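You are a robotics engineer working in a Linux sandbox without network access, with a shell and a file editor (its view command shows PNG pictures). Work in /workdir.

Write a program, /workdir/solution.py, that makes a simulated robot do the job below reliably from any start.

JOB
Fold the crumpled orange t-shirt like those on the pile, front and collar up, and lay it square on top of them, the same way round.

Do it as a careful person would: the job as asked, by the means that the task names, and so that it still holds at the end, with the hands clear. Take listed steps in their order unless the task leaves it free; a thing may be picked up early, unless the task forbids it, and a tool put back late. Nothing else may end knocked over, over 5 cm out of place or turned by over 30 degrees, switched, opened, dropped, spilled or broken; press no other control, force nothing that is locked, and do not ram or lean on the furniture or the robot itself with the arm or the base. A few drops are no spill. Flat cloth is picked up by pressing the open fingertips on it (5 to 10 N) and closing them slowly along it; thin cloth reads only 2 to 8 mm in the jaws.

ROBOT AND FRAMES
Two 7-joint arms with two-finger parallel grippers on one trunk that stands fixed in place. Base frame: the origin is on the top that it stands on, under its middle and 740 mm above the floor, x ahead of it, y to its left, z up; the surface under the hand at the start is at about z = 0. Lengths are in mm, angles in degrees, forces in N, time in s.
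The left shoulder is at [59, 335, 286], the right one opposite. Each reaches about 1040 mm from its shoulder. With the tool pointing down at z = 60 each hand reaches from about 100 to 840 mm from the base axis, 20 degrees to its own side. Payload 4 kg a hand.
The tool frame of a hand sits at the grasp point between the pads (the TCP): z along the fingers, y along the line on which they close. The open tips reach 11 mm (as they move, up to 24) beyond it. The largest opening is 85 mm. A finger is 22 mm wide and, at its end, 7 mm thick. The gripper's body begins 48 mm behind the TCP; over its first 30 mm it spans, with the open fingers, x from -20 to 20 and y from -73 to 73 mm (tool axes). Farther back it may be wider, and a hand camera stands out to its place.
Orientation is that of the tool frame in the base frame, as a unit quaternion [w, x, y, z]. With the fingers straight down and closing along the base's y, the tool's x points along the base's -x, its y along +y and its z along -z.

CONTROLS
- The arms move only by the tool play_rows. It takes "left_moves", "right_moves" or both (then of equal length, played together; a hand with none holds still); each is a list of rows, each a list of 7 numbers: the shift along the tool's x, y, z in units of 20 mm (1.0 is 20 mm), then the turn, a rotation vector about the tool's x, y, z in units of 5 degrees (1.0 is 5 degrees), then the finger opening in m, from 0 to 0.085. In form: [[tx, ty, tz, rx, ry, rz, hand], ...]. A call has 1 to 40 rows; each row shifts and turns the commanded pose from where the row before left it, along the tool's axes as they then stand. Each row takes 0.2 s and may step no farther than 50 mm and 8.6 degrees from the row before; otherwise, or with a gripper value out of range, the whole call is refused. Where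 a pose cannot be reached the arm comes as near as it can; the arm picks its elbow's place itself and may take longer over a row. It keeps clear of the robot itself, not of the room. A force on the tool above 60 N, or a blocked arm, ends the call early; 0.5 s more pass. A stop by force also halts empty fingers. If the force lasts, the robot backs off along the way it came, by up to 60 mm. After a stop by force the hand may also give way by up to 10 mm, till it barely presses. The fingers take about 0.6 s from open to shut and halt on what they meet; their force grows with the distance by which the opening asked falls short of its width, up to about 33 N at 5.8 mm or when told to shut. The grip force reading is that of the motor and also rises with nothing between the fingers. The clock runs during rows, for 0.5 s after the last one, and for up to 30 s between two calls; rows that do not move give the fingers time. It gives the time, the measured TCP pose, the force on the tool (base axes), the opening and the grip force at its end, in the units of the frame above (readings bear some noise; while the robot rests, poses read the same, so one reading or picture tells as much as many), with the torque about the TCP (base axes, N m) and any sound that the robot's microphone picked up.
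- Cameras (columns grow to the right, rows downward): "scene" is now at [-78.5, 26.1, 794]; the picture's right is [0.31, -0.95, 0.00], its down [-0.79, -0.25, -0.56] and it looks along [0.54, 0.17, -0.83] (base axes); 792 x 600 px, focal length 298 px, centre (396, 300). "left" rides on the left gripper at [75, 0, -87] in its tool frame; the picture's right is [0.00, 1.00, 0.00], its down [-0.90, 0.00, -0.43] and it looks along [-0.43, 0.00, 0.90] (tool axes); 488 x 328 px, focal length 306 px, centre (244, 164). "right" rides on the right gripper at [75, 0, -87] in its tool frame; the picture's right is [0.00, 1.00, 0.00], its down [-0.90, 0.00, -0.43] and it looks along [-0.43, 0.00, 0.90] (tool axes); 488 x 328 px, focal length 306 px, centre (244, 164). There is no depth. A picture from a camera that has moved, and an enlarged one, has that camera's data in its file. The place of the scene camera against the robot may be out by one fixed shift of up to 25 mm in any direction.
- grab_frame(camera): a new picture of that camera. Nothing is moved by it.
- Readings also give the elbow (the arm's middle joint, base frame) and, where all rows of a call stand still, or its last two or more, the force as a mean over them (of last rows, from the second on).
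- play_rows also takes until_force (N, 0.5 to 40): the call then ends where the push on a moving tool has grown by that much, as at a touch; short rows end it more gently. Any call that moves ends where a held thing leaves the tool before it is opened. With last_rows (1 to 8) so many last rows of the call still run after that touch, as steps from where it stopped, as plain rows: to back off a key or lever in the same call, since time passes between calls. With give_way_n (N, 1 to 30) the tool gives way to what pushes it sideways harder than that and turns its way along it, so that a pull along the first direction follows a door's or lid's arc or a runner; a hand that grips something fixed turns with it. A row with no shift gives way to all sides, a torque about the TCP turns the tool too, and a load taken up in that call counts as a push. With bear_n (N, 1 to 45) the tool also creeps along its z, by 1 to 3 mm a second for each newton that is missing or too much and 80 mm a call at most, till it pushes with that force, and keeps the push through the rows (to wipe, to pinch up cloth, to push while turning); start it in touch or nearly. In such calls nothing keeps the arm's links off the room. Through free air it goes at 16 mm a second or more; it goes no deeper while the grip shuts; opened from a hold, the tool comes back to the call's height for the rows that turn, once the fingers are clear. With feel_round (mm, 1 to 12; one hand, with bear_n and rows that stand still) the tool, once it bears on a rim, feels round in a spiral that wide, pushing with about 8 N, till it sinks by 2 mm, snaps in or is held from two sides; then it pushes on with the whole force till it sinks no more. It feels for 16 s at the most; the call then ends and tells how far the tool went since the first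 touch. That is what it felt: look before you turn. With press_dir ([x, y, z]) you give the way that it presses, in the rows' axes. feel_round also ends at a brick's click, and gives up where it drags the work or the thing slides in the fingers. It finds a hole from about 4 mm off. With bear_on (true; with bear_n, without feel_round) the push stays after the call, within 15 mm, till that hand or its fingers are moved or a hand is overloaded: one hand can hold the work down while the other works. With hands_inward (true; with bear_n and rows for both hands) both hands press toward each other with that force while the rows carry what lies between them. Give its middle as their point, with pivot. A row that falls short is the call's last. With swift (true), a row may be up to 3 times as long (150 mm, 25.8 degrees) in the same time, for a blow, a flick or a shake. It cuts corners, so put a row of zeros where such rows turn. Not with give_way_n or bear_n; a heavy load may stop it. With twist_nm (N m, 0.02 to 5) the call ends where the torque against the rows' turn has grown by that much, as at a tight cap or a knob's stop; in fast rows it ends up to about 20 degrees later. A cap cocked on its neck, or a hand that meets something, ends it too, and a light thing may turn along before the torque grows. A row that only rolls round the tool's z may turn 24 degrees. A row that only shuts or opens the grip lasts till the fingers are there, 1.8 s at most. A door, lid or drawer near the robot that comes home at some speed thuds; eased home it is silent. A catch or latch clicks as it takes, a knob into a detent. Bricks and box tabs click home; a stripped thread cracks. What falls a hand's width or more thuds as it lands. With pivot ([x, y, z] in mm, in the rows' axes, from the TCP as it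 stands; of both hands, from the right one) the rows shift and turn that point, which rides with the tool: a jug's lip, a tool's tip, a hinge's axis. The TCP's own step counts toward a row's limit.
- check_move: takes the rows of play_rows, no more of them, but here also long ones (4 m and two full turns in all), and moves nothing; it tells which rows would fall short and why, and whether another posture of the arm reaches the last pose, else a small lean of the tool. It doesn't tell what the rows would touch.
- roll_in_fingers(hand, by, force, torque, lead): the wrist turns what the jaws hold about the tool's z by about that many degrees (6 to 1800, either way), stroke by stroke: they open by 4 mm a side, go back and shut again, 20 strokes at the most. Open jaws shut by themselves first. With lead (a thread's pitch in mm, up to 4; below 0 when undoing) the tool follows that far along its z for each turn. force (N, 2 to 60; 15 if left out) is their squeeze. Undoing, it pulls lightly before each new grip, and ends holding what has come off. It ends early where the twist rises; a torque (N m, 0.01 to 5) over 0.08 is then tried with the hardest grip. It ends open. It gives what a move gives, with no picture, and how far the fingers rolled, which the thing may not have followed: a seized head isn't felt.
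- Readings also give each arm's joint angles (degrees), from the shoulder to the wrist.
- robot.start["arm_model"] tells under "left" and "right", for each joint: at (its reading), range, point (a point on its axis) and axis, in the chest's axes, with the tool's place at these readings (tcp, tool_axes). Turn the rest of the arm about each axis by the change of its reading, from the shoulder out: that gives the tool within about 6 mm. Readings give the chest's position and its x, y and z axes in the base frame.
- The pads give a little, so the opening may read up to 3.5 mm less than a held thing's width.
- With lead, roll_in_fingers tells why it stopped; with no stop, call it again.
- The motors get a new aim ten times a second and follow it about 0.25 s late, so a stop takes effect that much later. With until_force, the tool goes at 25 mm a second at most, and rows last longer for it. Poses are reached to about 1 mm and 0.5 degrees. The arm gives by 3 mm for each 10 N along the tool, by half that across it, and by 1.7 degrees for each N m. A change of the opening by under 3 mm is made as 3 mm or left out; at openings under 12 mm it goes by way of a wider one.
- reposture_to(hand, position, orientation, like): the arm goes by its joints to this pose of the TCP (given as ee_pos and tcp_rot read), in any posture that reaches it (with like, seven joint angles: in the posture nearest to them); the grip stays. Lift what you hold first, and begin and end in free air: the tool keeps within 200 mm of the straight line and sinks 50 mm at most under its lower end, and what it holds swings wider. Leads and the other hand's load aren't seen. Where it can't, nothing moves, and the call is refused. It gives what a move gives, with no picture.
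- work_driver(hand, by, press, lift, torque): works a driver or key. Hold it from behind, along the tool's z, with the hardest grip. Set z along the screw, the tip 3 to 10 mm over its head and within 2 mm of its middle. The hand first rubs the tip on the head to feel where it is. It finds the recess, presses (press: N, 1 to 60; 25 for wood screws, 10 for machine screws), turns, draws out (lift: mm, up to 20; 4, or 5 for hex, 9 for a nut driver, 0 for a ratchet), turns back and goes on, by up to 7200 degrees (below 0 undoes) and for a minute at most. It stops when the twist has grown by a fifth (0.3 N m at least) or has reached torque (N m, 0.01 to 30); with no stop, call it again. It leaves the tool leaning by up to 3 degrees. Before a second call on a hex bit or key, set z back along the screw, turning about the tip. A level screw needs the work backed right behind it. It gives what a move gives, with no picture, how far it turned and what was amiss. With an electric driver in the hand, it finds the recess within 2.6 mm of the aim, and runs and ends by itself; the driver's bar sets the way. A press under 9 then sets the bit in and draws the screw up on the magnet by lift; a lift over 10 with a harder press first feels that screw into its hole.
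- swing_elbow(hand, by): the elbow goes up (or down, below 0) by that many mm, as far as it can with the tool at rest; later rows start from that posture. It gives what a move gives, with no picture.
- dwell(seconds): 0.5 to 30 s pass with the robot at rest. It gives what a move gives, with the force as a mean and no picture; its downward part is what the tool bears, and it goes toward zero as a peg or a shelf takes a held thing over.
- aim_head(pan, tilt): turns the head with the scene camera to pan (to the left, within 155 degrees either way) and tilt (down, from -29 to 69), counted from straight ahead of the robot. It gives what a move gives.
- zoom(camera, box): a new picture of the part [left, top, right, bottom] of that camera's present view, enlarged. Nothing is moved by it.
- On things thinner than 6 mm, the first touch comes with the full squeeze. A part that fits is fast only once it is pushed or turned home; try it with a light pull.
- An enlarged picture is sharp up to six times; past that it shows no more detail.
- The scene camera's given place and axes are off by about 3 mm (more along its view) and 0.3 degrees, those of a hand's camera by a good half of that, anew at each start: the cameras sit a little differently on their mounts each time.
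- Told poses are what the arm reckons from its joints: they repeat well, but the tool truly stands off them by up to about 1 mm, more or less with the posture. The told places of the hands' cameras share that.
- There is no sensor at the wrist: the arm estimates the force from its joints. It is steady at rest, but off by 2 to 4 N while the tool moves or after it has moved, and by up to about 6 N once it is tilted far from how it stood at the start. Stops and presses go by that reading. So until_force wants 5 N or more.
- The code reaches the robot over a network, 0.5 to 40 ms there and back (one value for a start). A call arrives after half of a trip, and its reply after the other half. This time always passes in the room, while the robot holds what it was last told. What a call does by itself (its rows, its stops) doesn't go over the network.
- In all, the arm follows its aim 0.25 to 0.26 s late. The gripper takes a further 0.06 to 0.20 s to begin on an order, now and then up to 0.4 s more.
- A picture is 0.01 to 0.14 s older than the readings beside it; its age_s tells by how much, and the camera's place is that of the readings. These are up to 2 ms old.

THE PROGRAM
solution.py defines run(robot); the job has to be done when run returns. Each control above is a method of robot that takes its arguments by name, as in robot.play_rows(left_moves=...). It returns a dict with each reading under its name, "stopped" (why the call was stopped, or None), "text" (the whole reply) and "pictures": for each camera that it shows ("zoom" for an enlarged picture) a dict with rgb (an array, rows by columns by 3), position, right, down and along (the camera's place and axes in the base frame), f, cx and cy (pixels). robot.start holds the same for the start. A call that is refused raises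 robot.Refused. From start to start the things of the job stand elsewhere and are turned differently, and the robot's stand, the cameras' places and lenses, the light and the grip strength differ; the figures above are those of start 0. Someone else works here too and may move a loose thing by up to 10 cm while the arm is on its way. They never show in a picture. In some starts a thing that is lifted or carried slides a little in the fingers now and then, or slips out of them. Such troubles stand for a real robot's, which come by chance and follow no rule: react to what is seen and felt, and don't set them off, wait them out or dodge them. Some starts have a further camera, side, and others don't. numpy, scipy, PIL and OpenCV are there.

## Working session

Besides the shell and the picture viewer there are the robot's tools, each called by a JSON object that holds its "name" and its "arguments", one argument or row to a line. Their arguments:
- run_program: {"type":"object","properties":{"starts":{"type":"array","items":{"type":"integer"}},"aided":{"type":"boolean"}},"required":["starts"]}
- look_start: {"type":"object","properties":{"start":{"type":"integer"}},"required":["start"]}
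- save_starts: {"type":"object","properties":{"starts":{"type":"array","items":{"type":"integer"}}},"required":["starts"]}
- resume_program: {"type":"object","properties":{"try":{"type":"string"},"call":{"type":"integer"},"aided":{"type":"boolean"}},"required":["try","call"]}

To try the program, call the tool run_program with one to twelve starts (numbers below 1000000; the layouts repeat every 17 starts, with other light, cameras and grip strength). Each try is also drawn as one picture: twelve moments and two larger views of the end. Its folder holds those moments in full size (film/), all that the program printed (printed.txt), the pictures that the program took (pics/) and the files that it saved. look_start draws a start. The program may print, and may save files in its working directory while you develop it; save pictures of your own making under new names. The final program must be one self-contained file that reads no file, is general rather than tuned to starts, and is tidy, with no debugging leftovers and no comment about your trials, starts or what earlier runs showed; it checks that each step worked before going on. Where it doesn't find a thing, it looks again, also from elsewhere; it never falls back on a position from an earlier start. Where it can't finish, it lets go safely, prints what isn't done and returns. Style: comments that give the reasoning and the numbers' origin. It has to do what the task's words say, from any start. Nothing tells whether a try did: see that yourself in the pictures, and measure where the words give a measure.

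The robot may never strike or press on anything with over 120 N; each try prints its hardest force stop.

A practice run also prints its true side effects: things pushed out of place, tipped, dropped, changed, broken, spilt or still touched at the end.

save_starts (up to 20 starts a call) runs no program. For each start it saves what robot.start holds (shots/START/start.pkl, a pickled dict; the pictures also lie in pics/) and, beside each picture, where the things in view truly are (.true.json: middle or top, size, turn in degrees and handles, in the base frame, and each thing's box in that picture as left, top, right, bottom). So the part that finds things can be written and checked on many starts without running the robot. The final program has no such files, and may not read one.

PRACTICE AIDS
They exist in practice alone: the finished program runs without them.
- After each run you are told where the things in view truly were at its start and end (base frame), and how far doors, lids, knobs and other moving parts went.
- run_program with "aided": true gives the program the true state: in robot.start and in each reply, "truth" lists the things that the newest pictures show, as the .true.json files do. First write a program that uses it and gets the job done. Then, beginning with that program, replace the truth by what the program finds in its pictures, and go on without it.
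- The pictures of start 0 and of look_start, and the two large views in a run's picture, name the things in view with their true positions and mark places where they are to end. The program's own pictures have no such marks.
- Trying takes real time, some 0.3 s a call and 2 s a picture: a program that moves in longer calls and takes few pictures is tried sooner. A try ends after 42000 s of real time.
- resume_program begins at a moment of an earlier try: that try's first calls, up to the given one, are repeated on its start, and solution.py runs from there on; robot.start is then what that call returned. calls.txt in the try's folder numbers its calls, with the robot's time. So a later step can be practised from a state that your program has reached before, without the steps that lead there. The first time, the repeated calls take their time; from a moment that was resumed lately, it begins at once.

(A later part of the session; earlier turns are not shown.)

View /workdir/dev/m.png

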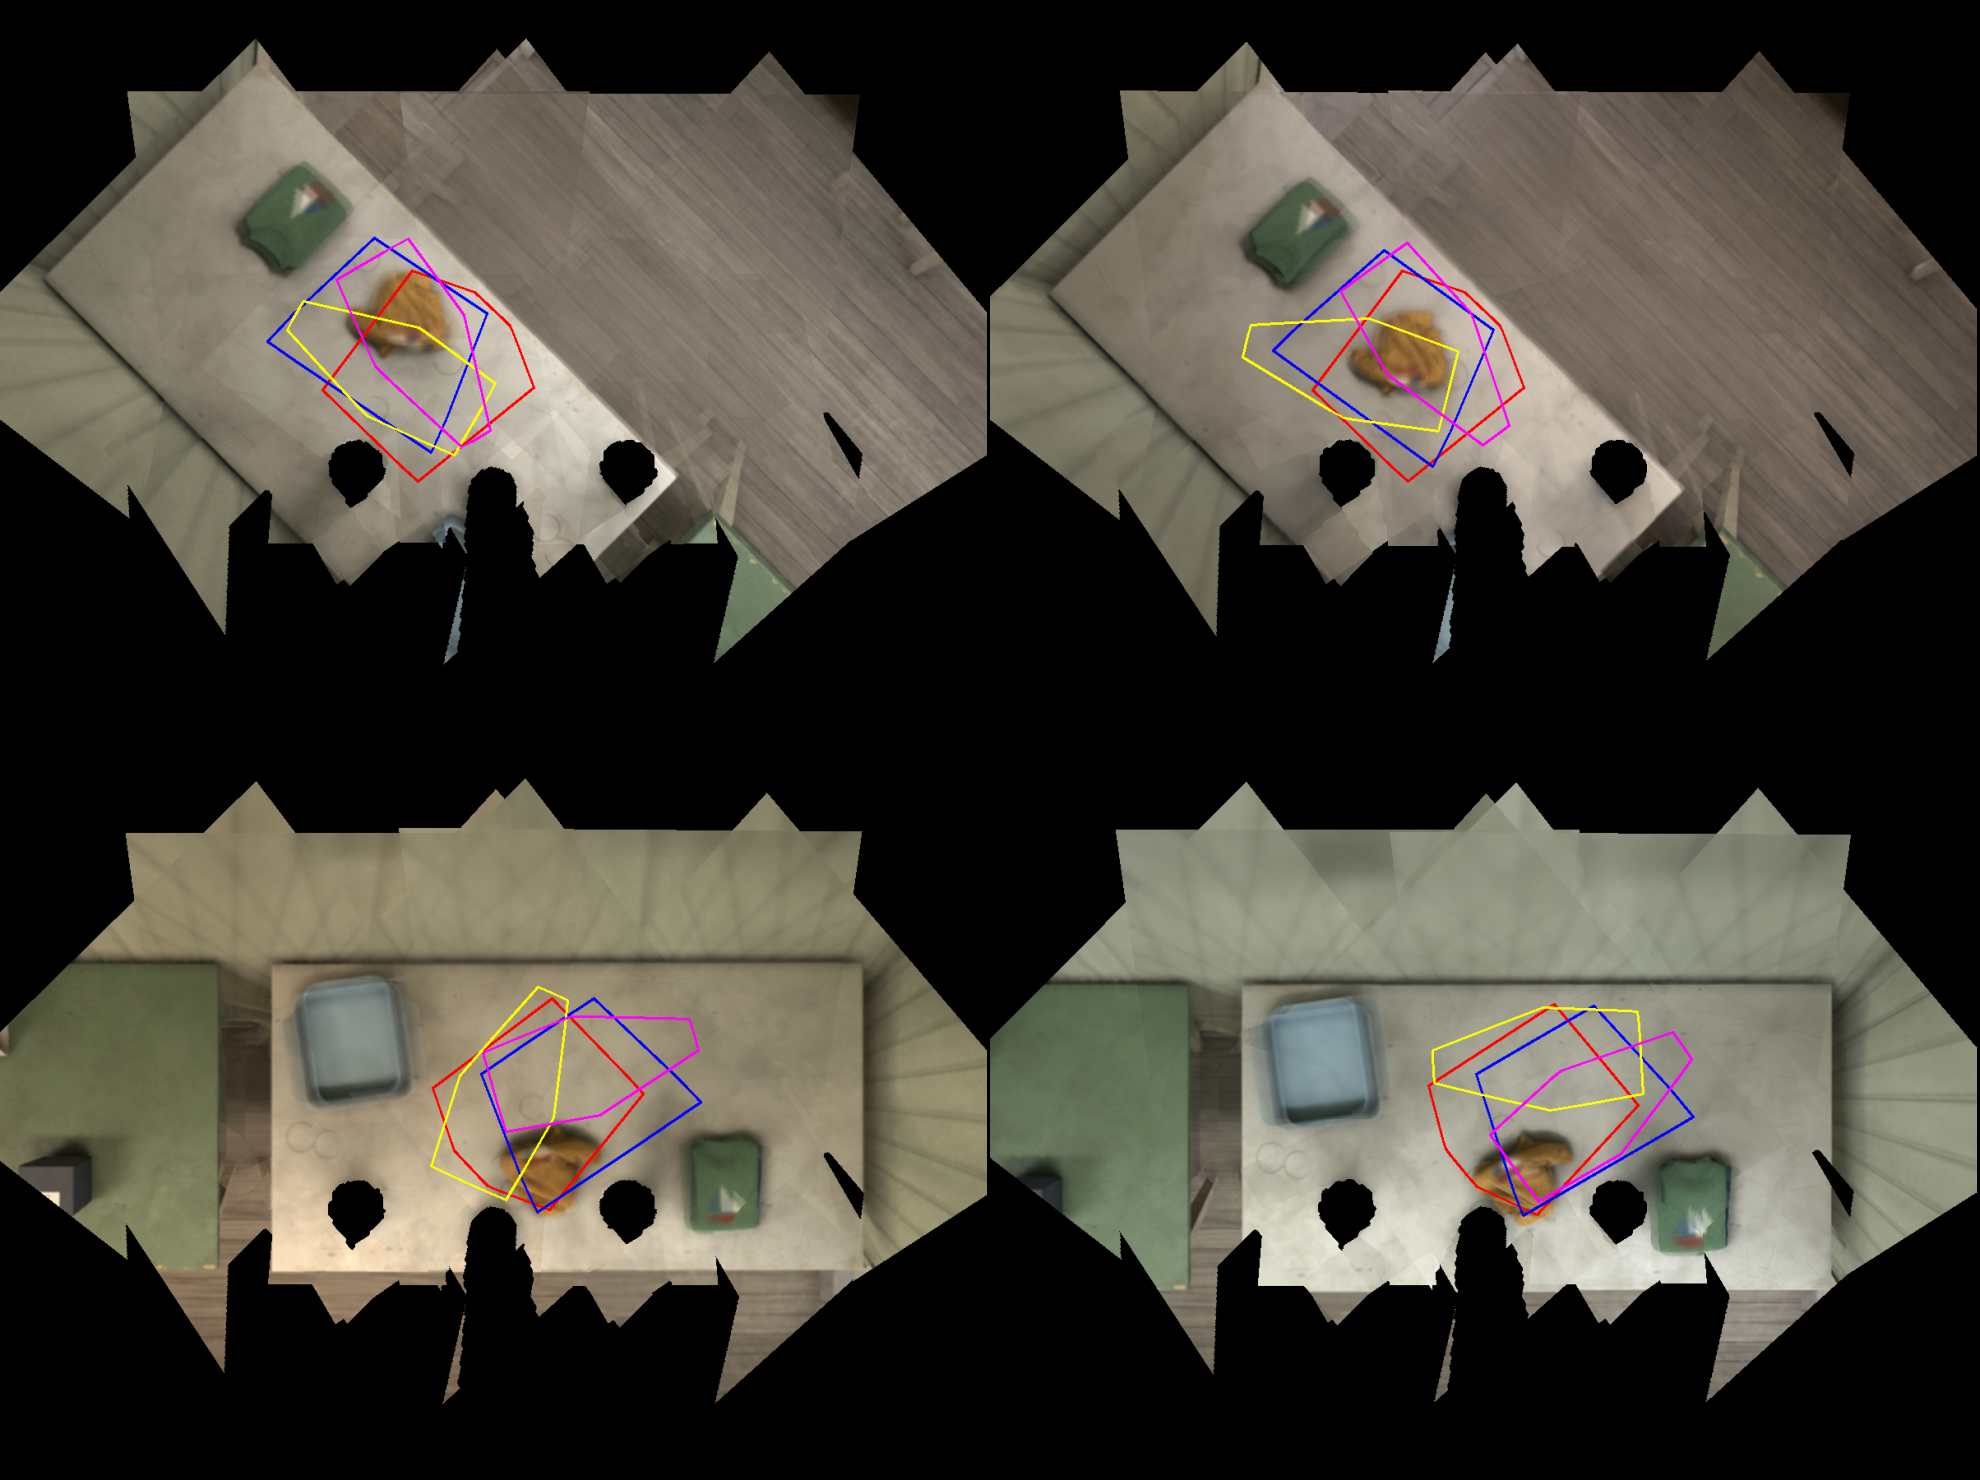

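```bash
cd /workdir; ls; ls dev dev/src; wc -l dev/src/*; cat dev/src/a_geom.py dev/src/b_arm.py
```

```text
dev
pics
runs
shots
solution.py
start0
dev:
dbg.py
e1.py
e10.py
e11.py
e2.py
e3.py
e4.py
e5.py
e6.py
e7.py
e8.py
e9.py
fake.py
k1.py
kin.py
last.sh
lib0.py
lib1.py
lib2.py
load.py
log.txt
m.png
m0.png
m1.png
m2.png
mont.py
o.png
off.py
ortho.py
s1.py
src
t1.py
t2.py
t3.py
t4.py
t5.py

dev/src:
a_geom.py
b_arm.py
c_robot.py
d_view.py
e_room.py
f_plan.py
   96 dev/src/a_geom.py
  171 dev/src/b_arm.py
  120 dev/src/c_robot.py
  120 dev/src/d_view.py
  147 dev/src/e_room.py
  235 dev/src/f_plan.py
  889 total
"""Fold a crumpled t-shirt with two arms and lay it square on its pile.

Lengths are in mm and angles in degrees, in the robot's base frame.
"""
import cv2
import numpy as np
from scipy import ndimage
from scipy.spatial.transform import Rotation

HANDS = ('left', 'right')
OTHER = {'left': 'right', 'right': 'left'}


class Trouble(Exception):
    """A step did not work; the caller lets go, looks again and starts over."""


# ---------------------------------------------------------------- geometry
# A frame is (x, y, turn) on the table.  A pose is seven numbers: the point
# between the fingertips (3), the bearing in which the hand camera stands out,
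# the tilt of the fingers from straight down (a vector, 2) and the opening.

def unit(angle):
    return np.stack([np.cos(np.radians(angle)), np.sin(np.radians(angle))], -1)


def bearing(v):
    return np.degrees(np.arctan2(v[..., 1], v[..., 0]))


def wrap(angle, period=360):
    return (angle + period / 2) % period - period / 2


def length(v):
    return np.sqrt(dot(v, v))


def dot(a, b):
    return np.einsum('...i,...i->...', a, b)


def at(xy, z):
    xy = np.asarray(xy, float)
    return np.concatenate([xy, np.broadcast_to(z, xy.shape[:-1])[..., None]], -1)


def turned(v, angle):
    v, (c, s) = np.asarray(v, float), np.moveaxis(unit(angle), -1, 0)
    return np.stack([c * v[..., 0] - s * v[..., 1], s * v[..., 0] + c * v[..., 1]], -1)


def to_world(frame, xy):
    return frame[..., :2] + turned(xy, frame[..., 2])


def to_local(frame, xy):
    return turned(xy - frame[..., :2], -frame[..., 2])


def pose(xy, z, camera, tilt=(0, 0), opening=0):
    return np.array([*xy, z, camera, *tilt, opening], float)


def placed(frame, local):
    """Poses given in a frame, as poses in the base frame."""
    xy = to_world(frame, local[..., :2])
    out = np.array(np.broadcast_to(local, xy.shape[:-1] + (7,)))
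    out[..., :2], out[..., 4:6] = xy, turned(local[..., 4:6], frame[..., 2])
    out[..., 3] += frame[..., 2]
    return out


def changed(old, shift=(0, 0), z=None, opening=None):
    new = old.copy()
    new[:2] += shift
    new[2] = old[2] if z is None else z
    new[6] = old[6] if opening is None else opening
    return new


def grid(*axes):
    return np.stack(np.meshgrid(*axes, indexing='ij'), -1).reshape(-1, len(axes)).astype(float)


def border(corners, step):
    """Points along a closed polygon, at most `step` apart."""
    corners = np.asarray(corners, float)
    return np.concatenate([np.linspace(a, b, int(length(b - a) // step) + 1, endpoint=False)
                           for a, b in zip(corners, np.roll(corners, -1, 0))])


def box(half_x, y0, y1):
    return np.array([(-half_x, y0), (half_x, y0), (half_x, y1), (-half_x, y1)], float)


# --------------------------------------------------------------- arm model
# Shoulders and link lengths are those of the robot's arm model.  Each arm is
# kept in an upright plane, elbow up, and is wrapped in balls for clearance.
SHOULDER = {'left': np.array([60., 330, 286]), 'right': np.array([60., -330, 286])}
UPPER_ARM, FOREARM, WRIST_TO_TCP = 421, 314, 310
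CAMERA_AT = np.array([75., 0, -87])
BALLS = np.array([50, 50, 50, 48, 48, 46, 45, 40, 26, 26, 28, 28], float)
ARM_BALLS = 5                  # the first five balls lie above the wrist
POSTS = ((60, 330, 50, 330), (60, -330, 50, 330), (0, 0, 42, 200), (-40, 0, 40, 900))  # x, y, radius, top
SHELF_HEIGHT, SHELF_DEPTH = 775, 195   # room left for what hangs on a wall above the work
LIMIT = 9                      # each term of the strain reaches this at its hard limit


def tip_length(opening):
    """The fingertips swing forward as they close: 11 mm past the TCP open, 24 mm shut."""
    return np.interp(opening, [20, 40, 60, 85], [24, 22.8, 19, 11])


def tool_axes(poses):
    tilt = np.radians(poses[..., 4:6])
    size = length(tilt)
    z = at(tilt * np.sinc(size / np.pi)[..., None], -np.cos(size))
    level = at(unit(poses[..., 3]), 0)
    x = level - (dot(level, z) / (1 + np.cos(size)))[..., None] * (z - [0, 0, 1])
    return x, np.cross(z, x), z


def tool_frame(poses):
    """TCP and rotation matrix of poses."""
    x, y, z = tool_axes(poses)
    return poses[..., :3] - tip_length(poses[..., 6:]) * z, np.stack([x, y, z], -1)


def heading(hand, point):
    return bearing(point[..., :2] - SHOULDER[hand][:2])


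def around(hand, angle, radius):
    return SHOULDER[hand][:2] + unit(angle) * np.asarray(radius)[..., None]


def excess(value, easy, hard):
    """0 up to the easy value, LIMIT at the hard one."""
    return LIMIT * np.maximum((value - easy) / (hard - easy), 0) ** 2


def posture(hand, poses):
    """Balls round the arm, strain on its joints, and its three bends."""
    x, y, z = tool_axes(poses)
    tcp = poses[..., :3] - tip_length(poses[..., 6:]) * z
    wrist = tcp - WRIST_TO_TCP * z
    line = wrist - SHOULDER[hand]
    reach, radius = length(line), length(line[..., :2]) + 1e-6
    cosine = (UPPER_ARM ** 2 + reach ** 2 - FOREARM ** 2) / (2 * UPPER_ARM * reach)
    rise = np.arctan2(line[..., 2], radius) + np.arccos(np.clip(cosine, -1, 1))
    upper = at(line[..., :2] * (np.cos(rise) / radius)[..., None], np.sin(rise))
    elbow = SHOULDER[hand] + UPPER_ARM * upper
    fore = (wrist - elbow) / length(wrist - elbow)[..., None]
    bends = np.degrees([np.pi / 2 - rise, np.arccos(np.clip(dot(upper, fore), -1, 1)),
                        np.arccos(np.clip(dot(fore, z), -1, 1))])
    roll = np.degrees(np.arctan2(dot(fore, y), dot(fore, x)))
    # The joint ranges allow a reach of 243 to 735, a wrist bend of 117 and a
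    # roll of 175.  A straight wrist, or one above the shoulder, is singular.
    strain = (excess(reach, 700, 730) + excess(reach, 280, 250) + excess(radius, 140, 70)
              + excess(bends[2], 102, 115) + excess(bends[2], 25, 0) + excess(abs(roll), 150, 175)
              + excess(z[..., 2] - fore[..., 2], -.1, .3))
    spread = (18 + poses[..., 6:] / 3) * y
    balls = np.stack([elbow - 280 * upper, elbow - 140 * upper, elbow, (elbow + wrist) / 2, wrist,
                      tcp - 225 * z, tcp - 150 * z, tcp - 95 * z, tcp - 50 * z + spread, tcp - 50 * z - spread,
                      tcp - 100 * z + 72 * x + 22 * y, tcp - 100 * z + 72 * x - 22 * y], -2)
    return balls, strain, bends


def strain_of(hand, poses, walls):
    """Balls and strain of poses, counting the walls, the table and the robot's own posts."""
    balls, strain, _ = posture(hand, poses)
    height = balls[..., 2]
    gap = height - BALLS + 15                       # the table is the best known of them
    for normal, offset in walls:
        to_wall = offset - balls[..., :2] @ normal - BALLS
        to_shelf = np.maximum(to_wall - SHELF_DEPTH, SHELF_HEIGHT - height - BALLS) + 20
        gap = np.minimum(gap, np.minimum(to_wall, to_shelf))
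    for x, y, radius, top in POSTS:
        first = ARM_BALLS if y == SHOULDER[hand][1] else 0
        to_post = length(at(balls[..., :2] - (x, y), np.maximum(height - top, 0))) - BALLS - radius
        gap[..., first:] = np.minimum(gap, to_post)[..., first:]
    return balls, strain + excess(gap.min(-1), 50, 5)


def crowding(balls, others):
    """Strain from the nearness of the two arms."""
    square = (dot(balls, balls)[..., :, None] + dot(others, others)[..., None, :]
              - 2 * balls @ np.swapaxes(others, -1, -2))
    gap = np.sqrt(np.maximum(square, 0)) - BALLS[:, None] - BALLS
    return excess(gap.min((-1, -2)), 45, 5)


def with_tilts(poses, tilts):
    out = np.array(np.broadcast_to(poses[..., None, :], poses.shape[:-1] + (tilts.shape[-2], 7)))
    out[..., 4:6] += tilts
    return out


def eased(hand, poses, walls, pinching=False):
    """Each pose with the extra tilt that suits the arm best; its balls and its strain.

    Fingers that are to pinch may tip only about the line on which they close,
    so that both still meet the table.
    """
    if pinching:
        amounts = np.array([0, 8, -8, 16, -16, 24, -24])
        tilts, price = amounts[:, None] * unit(poses[..., 3:4]), (amounts / 14) ** 2
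    else:
        amounts = np.array([(0, 0), (15, 0), (30, 0), (45, 0), (58, 0), (-15, 0), (-30, 0),
                            (0, 22), (0, -22), (30, 25), (30, -25)])
        tilts, price = turned(amounts, heading(hand, poses)[..., None]), (length(amounts) / 40) ** 2
    options = with_tilts(poses, tilts)
    balls, strain = strain_of(hand, options, walls)
    best = (*np.indices(strain.shape[:-1]), (strain + price).argmin(-1))
    return options[best], balls[best], (strain + price)[best]


TILTS = np.array(sorted((t for t in grid(*[np.arange(-64, 65, 8)] * 2) if length(t) < 66), key=length))
TILT_CHANGE = (length(TILTS[:, None] - TILTS) / 16) ** 2


def relieved(tracks, walls, still, exact):
    """Tilt the hands along their tracks so that the arms reach and keep clear.

    The tilts are chosen for a whole track at once (dynamic programming), one arm
    after the other.  Returns the tracks and the worst strain left on them.
    """
    tracks, moving = dict(tracks), [h for h in HANDS if h not in still]
    options = {h: with_tilts(tracks[h], TILTS) for h in moving}
    fits = {h: strain_of(h, options[h], walls) for h in moving}
    for turn, hand in enumerate(moving + moving[:-1]):
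        balls, strain = fits[hand]
        if turn or len(moving) == 1:
            strain = strain + crowding(balls, posture(OTHER[hand], tracks[OTHER[hand]])[0][:, None])
        cost = strain + (length(TILTS) / 40) ** 2
        cost[0, 1:] = 1e9
        cost[-1, 1:] += 1e9 * exact
        total, came = cost[0], []
        for row in cost[1:]:
            through = total + TILT_CHANGE
            came.append(through.argmin(1))
            total = through.min(1) + row
        choice = [total.argmin()]
        for back in came[::-1]:
            choice.insert(0, back[choice[0]])
        tilt = TILTS[choice]
        tilt[1:-1] = (tilt[:-2] + 2 * tilt[1:-1] + tilt[2:]) / 4
        tracks[hand] = options[hand][:, 0].copy()
        tracks[hand][:, 4:6] += tilt
    fits = {h: strain_of(h, tracks[h], walls) for h in HANDS}
    strain = np.maximum(np.max([fits[h][1] for h in moving], 0), crowding(fits['left'][0], fits['right'][0]))
    return tracks, strain[1:].max() - max(strain[0] - LIMIT / 2, 0)   # a way out of a tight spot is allowed


def paced(tracks, step, turn=8.):
    """Resample both tracks so that no row shifts by more than `step` or turns by more than `turn`."""
    effort = 1e-6
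    for track in tracks.values():
        tcp, axes = tool_frame(track)
        angle = np.degrees(Rotation.from_matrix(np.swapaxes(axes[:-1], 1, 2) @ axes[1:]).magnitude())
        effort = np.maximum(effort, np.maximum(length(np.diff(tcp, axis=0)) / step, angle / turn))
    clock = np.r_[0, np.cumsum(effort)]
    times = np.linspace(0, clock[-1], int(clock[-1]) + 2)
    return {h: np.stack([np.interp(times, clock, column) for column in track.T], 1) for h, track in tracks.items()}
```

```bash
cd /workdir; cat dev/src/c_robot.py dev/src/d_view.py
```

```text
# ------------------------------------------------------------------ motion
CLEAR = 95        # fingertip height for travel: above the pile, the heap and a low basket
OPEN = 85


class Arms:
    """Moves the two hands through poses and checks that they got there."""

    def __init__(self, robot):
        self.robot, self.walls, self.pose = robot, [], {}
        self.reading = robot.start
        for hand in HANDS:
            opening = self.reading[hand + '_opening']
            self.pose[hand] = pose((0, 0), 0, 0, opening=min(opening, OPEN) if opening > 15 else 0)
        self.take(robot.start)

    def measured(self, hand):
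        w, x, y, z = self.reading[hand + '_tcp_rot']
        return np.array(self.reading[hand + '_ee_pos'], float), Rotation.from_quat([x, y, z, w]).as_matrix()

    def take(self, reply):
        """Note a reply; the poses then are the measured ones."""
        self.reading = reply
        for hand in HANDS:
            tcp, axes = self.measured(hand)
            x, z, opening = axes[:, 0], axes[:, 2], self.pose[hand][6]
            level = x + x[2] / (1 - z[2]) * (z - [0, 0, 1])
            tip = tcp + tip_length(opening) * z
            camera = heading(hand, tip) + wrap(bearing(level) - heading(hand, tip))
            tilt = unit(bearing(z)) * np.degrees(np.arccos(min(-z[2], 1)))
            self.pose[hand] = pose(tip[:2], tip[2], camera, tilt, opening)

    def play(self, tracks, **options):
        """Play poses, one to a row."""
        for first in range(0, len(next(iter(tracks.values()))), 40):
            moves = {}
            for hand, track in tracks.items():
                track = np.array(track[first:first + 40])
                tcp, axes = (np.concatenate([[now], rest]) for now, rest in zip(self.measured(hand), tool_frame(track)))
                back = np.swapaxes(axes[:-1], 1, 2)
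                shift = (back @ np.diff(tcp, axis=0)[..., None])[..., 0]
                turn = Rotation.from_matrix(back @ axes[1:]).as_rotvec(degrees=True)
                moves[hand + '_moves'] = np.c_[shift / 20, turn / 5, np.clip(track[:, 6], 0, OPEN) / 1000].tolist()
                self.pose[hand] = track[-1]
            aims = dict(self.pose)
            try:
                self.take(self.robot.play_rows(**moves, **options))
            except self.robot.Refused as refusal:
                self.take(self.reading)
                raise Trouble(f'a move was refused: {refusal}')
            if options:
                return bool(self.reading['stopped'])
            if self.reading['stopped'] or any(length(aims[h][:3] - self.pose[h][:3]) > 15 for h in tracks):
                raise Trouble(f"a move ended early: {self.reading['stopped'] or 'a hand fell short'}")

    def plan(self, ways, step, exact=False):
        """Rows through the given poses, and their worst strain."""
        count = len(next(iter(ways.values())))
        tracks = {h: np.array([self.pose[h], *ways.get(h, [self.pose[h]] * count)]) for h in HANDS}
        for hand, track in tracks.items():
            # The camera's bearing is counted from the arm's heading, so that the
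            # wrist never rolls through its stop.
            course = np.unwrap(heading(hand, track), period=360)
            track[:, 3] = course + wrap(track[:, 3] - course)
        tracks, strain = relieved(paced(tracks, 45, 12), self.walls, [h for h in HANDS if h not in ways], exact)
        return {h: track[1:] for h, track in paced(tracks, step).items() if h in ways}, strain

    def move(self, ways, step=46, **options):
        """Go through poses; the openings change evenly on the way."""
        tracks, strain = self.plan(ways, step)
        if strain > 2 * LIMIT:
            raise Trouble('the arms cannot follow a move')
        return self.play(tracks, **options)

    def travel(self, goals):
        """Bring empty hands to poses: up, round their own shoulders, and if need be one after the other."""
        def swing(hand, pull):
            start, goal = self.pose[hand], goals[hand]
            start = changed(start, z=max(start[2], CLEAR - 5))
            share = np.linspace(0, 1, 7)
            course = np.array([heading(hand, p) for p in (start, goal)])
            radius = np.array([length(p[:2] - SHOULDER[hand][:2]) for p in (start, goal)])
            way = np.linspace(start, goal, 7)
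            angle = np.interp(share, (0, 1), course)
            way[:, :2] = around(hand, angle, np.interp(share, (0, 1), radius) * (1 - pull * np.sin(np.pi * share)))
            way[:, 3] = angle + np.interp(share, (0, 1), wrap([start[3], goal[3]] - course))
            way[:, 2] += 250 * max(pull, 0) * np.sin(np.pi * share)
            return list(way)

        best = None
        for pull, first in [(p, f) for f in (None, *goals) for p in (0, .25, -.2)]:
            ways = {h: swing(h, pull) for h in goals}
            if first:
                ways = {h: way + way[-1:] * 7 if h == first else way[:1] * 7 + way for h, way in ways.items()}
            tracks, strain = self.plan(ways, 46, exact=True)
            if best is None or strain < best[1] - 1:
                best = tracks, strain
            if strain < LIMIT / 2:
                break
        if best[1] > 2 * LIMIT:
            raise Trouble('no free way for the hands')
        self.play(best[0])

    def straighten(self, hand, goal):
        """Go to a pose by the joints, ending with the arm in its upright plane."""
        tcp, axes = tool_frame(goal)
        x, y, z, w = Rotation.from_matrix(axes).as_quat()
        shoulder, elbow, wrist = posture(hand, goal)[2]
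        turn = heading(hand, goal) * (-1 if hand == 'left' else 1)
        try:
            self.take(self.robot.reposture_to(hand=hand, position=tcp.tolist(), orientation=np.array([w, x, y, z]).tolist(),
                                              like=np.array([turn, shoulder, 0, elbow, 0, wrist, 0]).tolist()))
        except self.robot.Refused as refusal:
            raise Trouble(f'an arm could not be straightened: {refusal}')

    def holds(self, hand):
        """Shut and empty, the jaws read 0; the thinnest tuft of cloth keeps them 0.3 mm apart."""
        return self.reading[hand + '_opening'] > .15


# ------------------------------------------------------------------- views
# All seeing is done with the hand cameras, whose places are known best.  Their
# pictures are mapped onto a plan of the table: row = y, column = x.
CELL, PLAN_ORIGIN, PLAN_SIZE = 2., np.array([-600., -1200]), (900, 1200)
# Picture axes in the tool frame: right, down, along.
CAMERA_AXES = np.array([[0, 1, 0], [-.9017, 0, -.4323], [-.4323, 0, .9017]])


def cells_to_mm(cells):
    return PLAN_ORIGIN + CELL * np.asarray(cells, float)


def look_up(plan, xy):
    """Values of a plan at points; those outside it get the value at its rim."""
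    column, row = np.moveaxis(np.clip(np.rint((xy - PLAN_ORIGIN) / CELL), 0, np.array(PLAN_SIZE) - 1).astype(int), -1, 0)
    return plan[row, column]


def filled(polygon):
    plan = np.zeros(PLAN_SIZE[::-1], np.uint8)
    return cv2.fillPoly(plan, [np.rint((polygon - PLAN_ORIGIN) / CELL).astype(np.int32)], 1) > 0


def distance_to(mask):
    return CELL * cv2.distanceTransform((~mask).astype(np.uint8), cv2.DIST_L2, 5)


def opened(mask, width):
    """A mask without its parts that are narrower than this."""
    return cv2.morphologyEx(mask.astype(np.uint8), cv2.MORPH_OPEN, np.ones([int(width / CELL) | 1] * 2)) > 0


def outlines(mask, least):
    """Outer outlines of the patches of at least this area, largest first."""
    found = cv2.findContours(mask.astype(np.uint8), cv2.RETR_EXTERNAL, cv2.CHAIN_APPROX_NONE)[0]
    found = sorted(found, key=cv2.contourArea, reverse=True)
    return [cells_to_mm(c[:, 0]) for c in found if cv2.contourArea(c) * CELL ** 2 >= least]


def area(outline):
    return cv2.contourArea(outline.astype(np.float32))


def unhidden(hand, poses, eye, axes, rays):
    """Which lines of sight of a hand's camera miss its own fingers and the rest of the robot."""
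    rays = rays / length(rays)[..., None]
    slopes = rays @ np.swapaxes(axes, -1, -2)
    across, down = np.moveaxis(slopes[..., :2] / np.maximum(slopes[..., 2:], 1e-3), -1, 0)
    # The fingers rise from the lower edge of the picture; their tips are 125 mm from the lens.
    opening = poses[hand][6]
    beside = abs(across) - opening / 2 / 125 + .01
    hidden = (down > .125 - (OPEN - opening) / 1200) & (beside > 0) & (beside < .08 + down)
    centres, radii = obstructions(hand, poses)
    centres = centres - eye[..., None, :]
    grazing = np.sqrt(np.maximum(dot(centres, centres) - radii ** 2, 0))
    return ~hidden & (rays @ np.swapaxes(centres, -1, -2) < grazing[..., None, :]).all(-1)


class View:
    """A picture of a hand camera, without the parts that show the robot itself."""

    def __init__(self, picture, hand, poses):
        self.eye, self.focal = np.array(picture['position'], float), picture['f']
        self.axes = np.array([picture[k] for k in ('right', 'down', 'along')], float)
        # Pixel indices name pixel centres, half a pixel in from the picture's own coordinates.
        self.centre = np.array([picture['cx'], picture['cy']]) - .5
        self.colour = cv2.GaussianBlur(picture['rgb'].astype(np.float32), (0, 0), .8) + 1
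        height, width = self.colour.shape[:2]
        rays = at(grid(range(2, width, 4), range(2, height, 4)) - self.centre, self.focal) @ self.axes
        clear = unhidden(hand, poses, self.eye, self.axes, rays).reshape(len(range(2, width, 4)), -1).T
        self.valid = cv2.resize(clear.astype(np.float32), (width, height)) > .9
        red, green, blue = np.moveaxis(self.colour, -1, 0)
        # Ratios of the channels hold in light and shade.  Orange cloth has at most
        # 45 % as much blue as red; the table and the wooden floor have over 60 %.
        self.orange = (blue < .45 * red) & (green > .42 * red) & (green < .8 * red) & (red > 25)

    def plan(self, image, height=0):
        """An image of this view on the plan, taken to lie at that height; 0 where it is not seen."""
        steps = np.stack([(CELL, 0, 0), (0, CELL, 0), at(PLAN_ORIGIN, height) - self.eye], 1)
        lens = np.array([[self.focal, 0, self.centre[0]], [0, self.focal, self.centre[1]], [0, 0, 1]])
        return cv2.warpPerspective(image.astype(np.float32), lens @ self.axes @ steps, PLAN_SIZE,
                                   flags=cv2.INTER_LINEAR | cv2.WARP_INVERSE_MAP)

    def sample(self, image, points):
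        """Values of an image at points in the room, and whether the view shows these."""
        slopes = (points - self.eye) @ self.axes.T
        where = (self.centre + self.focal * slopes[:, :2] / np.maximum(slopes[:, 2:], 1)).astype(np.float32)[None]
        values, shown = (cv2.remap(i.astype(np.float32), where, None, cv2.INTER_LINEAR)[0] for i in (image, self.valid))
        return values, shown > .99

    def ground(self):
        """The point of the table's plane behind each pixel."""
        rays = at(np.moveaxis(np.indices(self.valid.shape)[::-1], 0, -1) - self.centre, self.focal) @ self.axes
        return self.eye[:2] - rays[..., :2] * self.eye[2] / np.minimum(rays[..., 2:], -1)

    def shirt(self, margin=0):
        """The orange cloth with its print, widened by so many pixels."""
        return ndimage.maximum_filter(ndimage.binary_fill_holes(self.orange), 2 * margin + 1)

    def seen(self, height=0):
        return self.plan(self.valid, height) > .99


def obstructions(hand, poses):
    """Centres and radii of balls that cover what a hand's camera may see of the robot."""
    centres, radii = [], []
    for x, y, radius, top in POSTS:
        for z in range(0, top, 35):
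            centres.append((x, y, z))
            radii.append(radius + 12)
    other = poses[OTHER[hand]]
    balls = posture(OTHER[hand], other)[0]
    chain = np.array([SHOULDER[OTHER[hand]], *balls[:8]])
    _, y, z = tool_axes(other)
    fingers = [other[:3] - back * z + side * (other[6] / 2 + 5) * y for back in (8, 30, 52) for side in (-1, 1)]
    centres += [*chain, *(chain[1:] + chain[:-1]) / 2, *balls[8:], *fingers]
    radii += [62] * 17 + [38] * 4 + [18] * 6
    return np.array(centres, float), np.array(radii, float)
```

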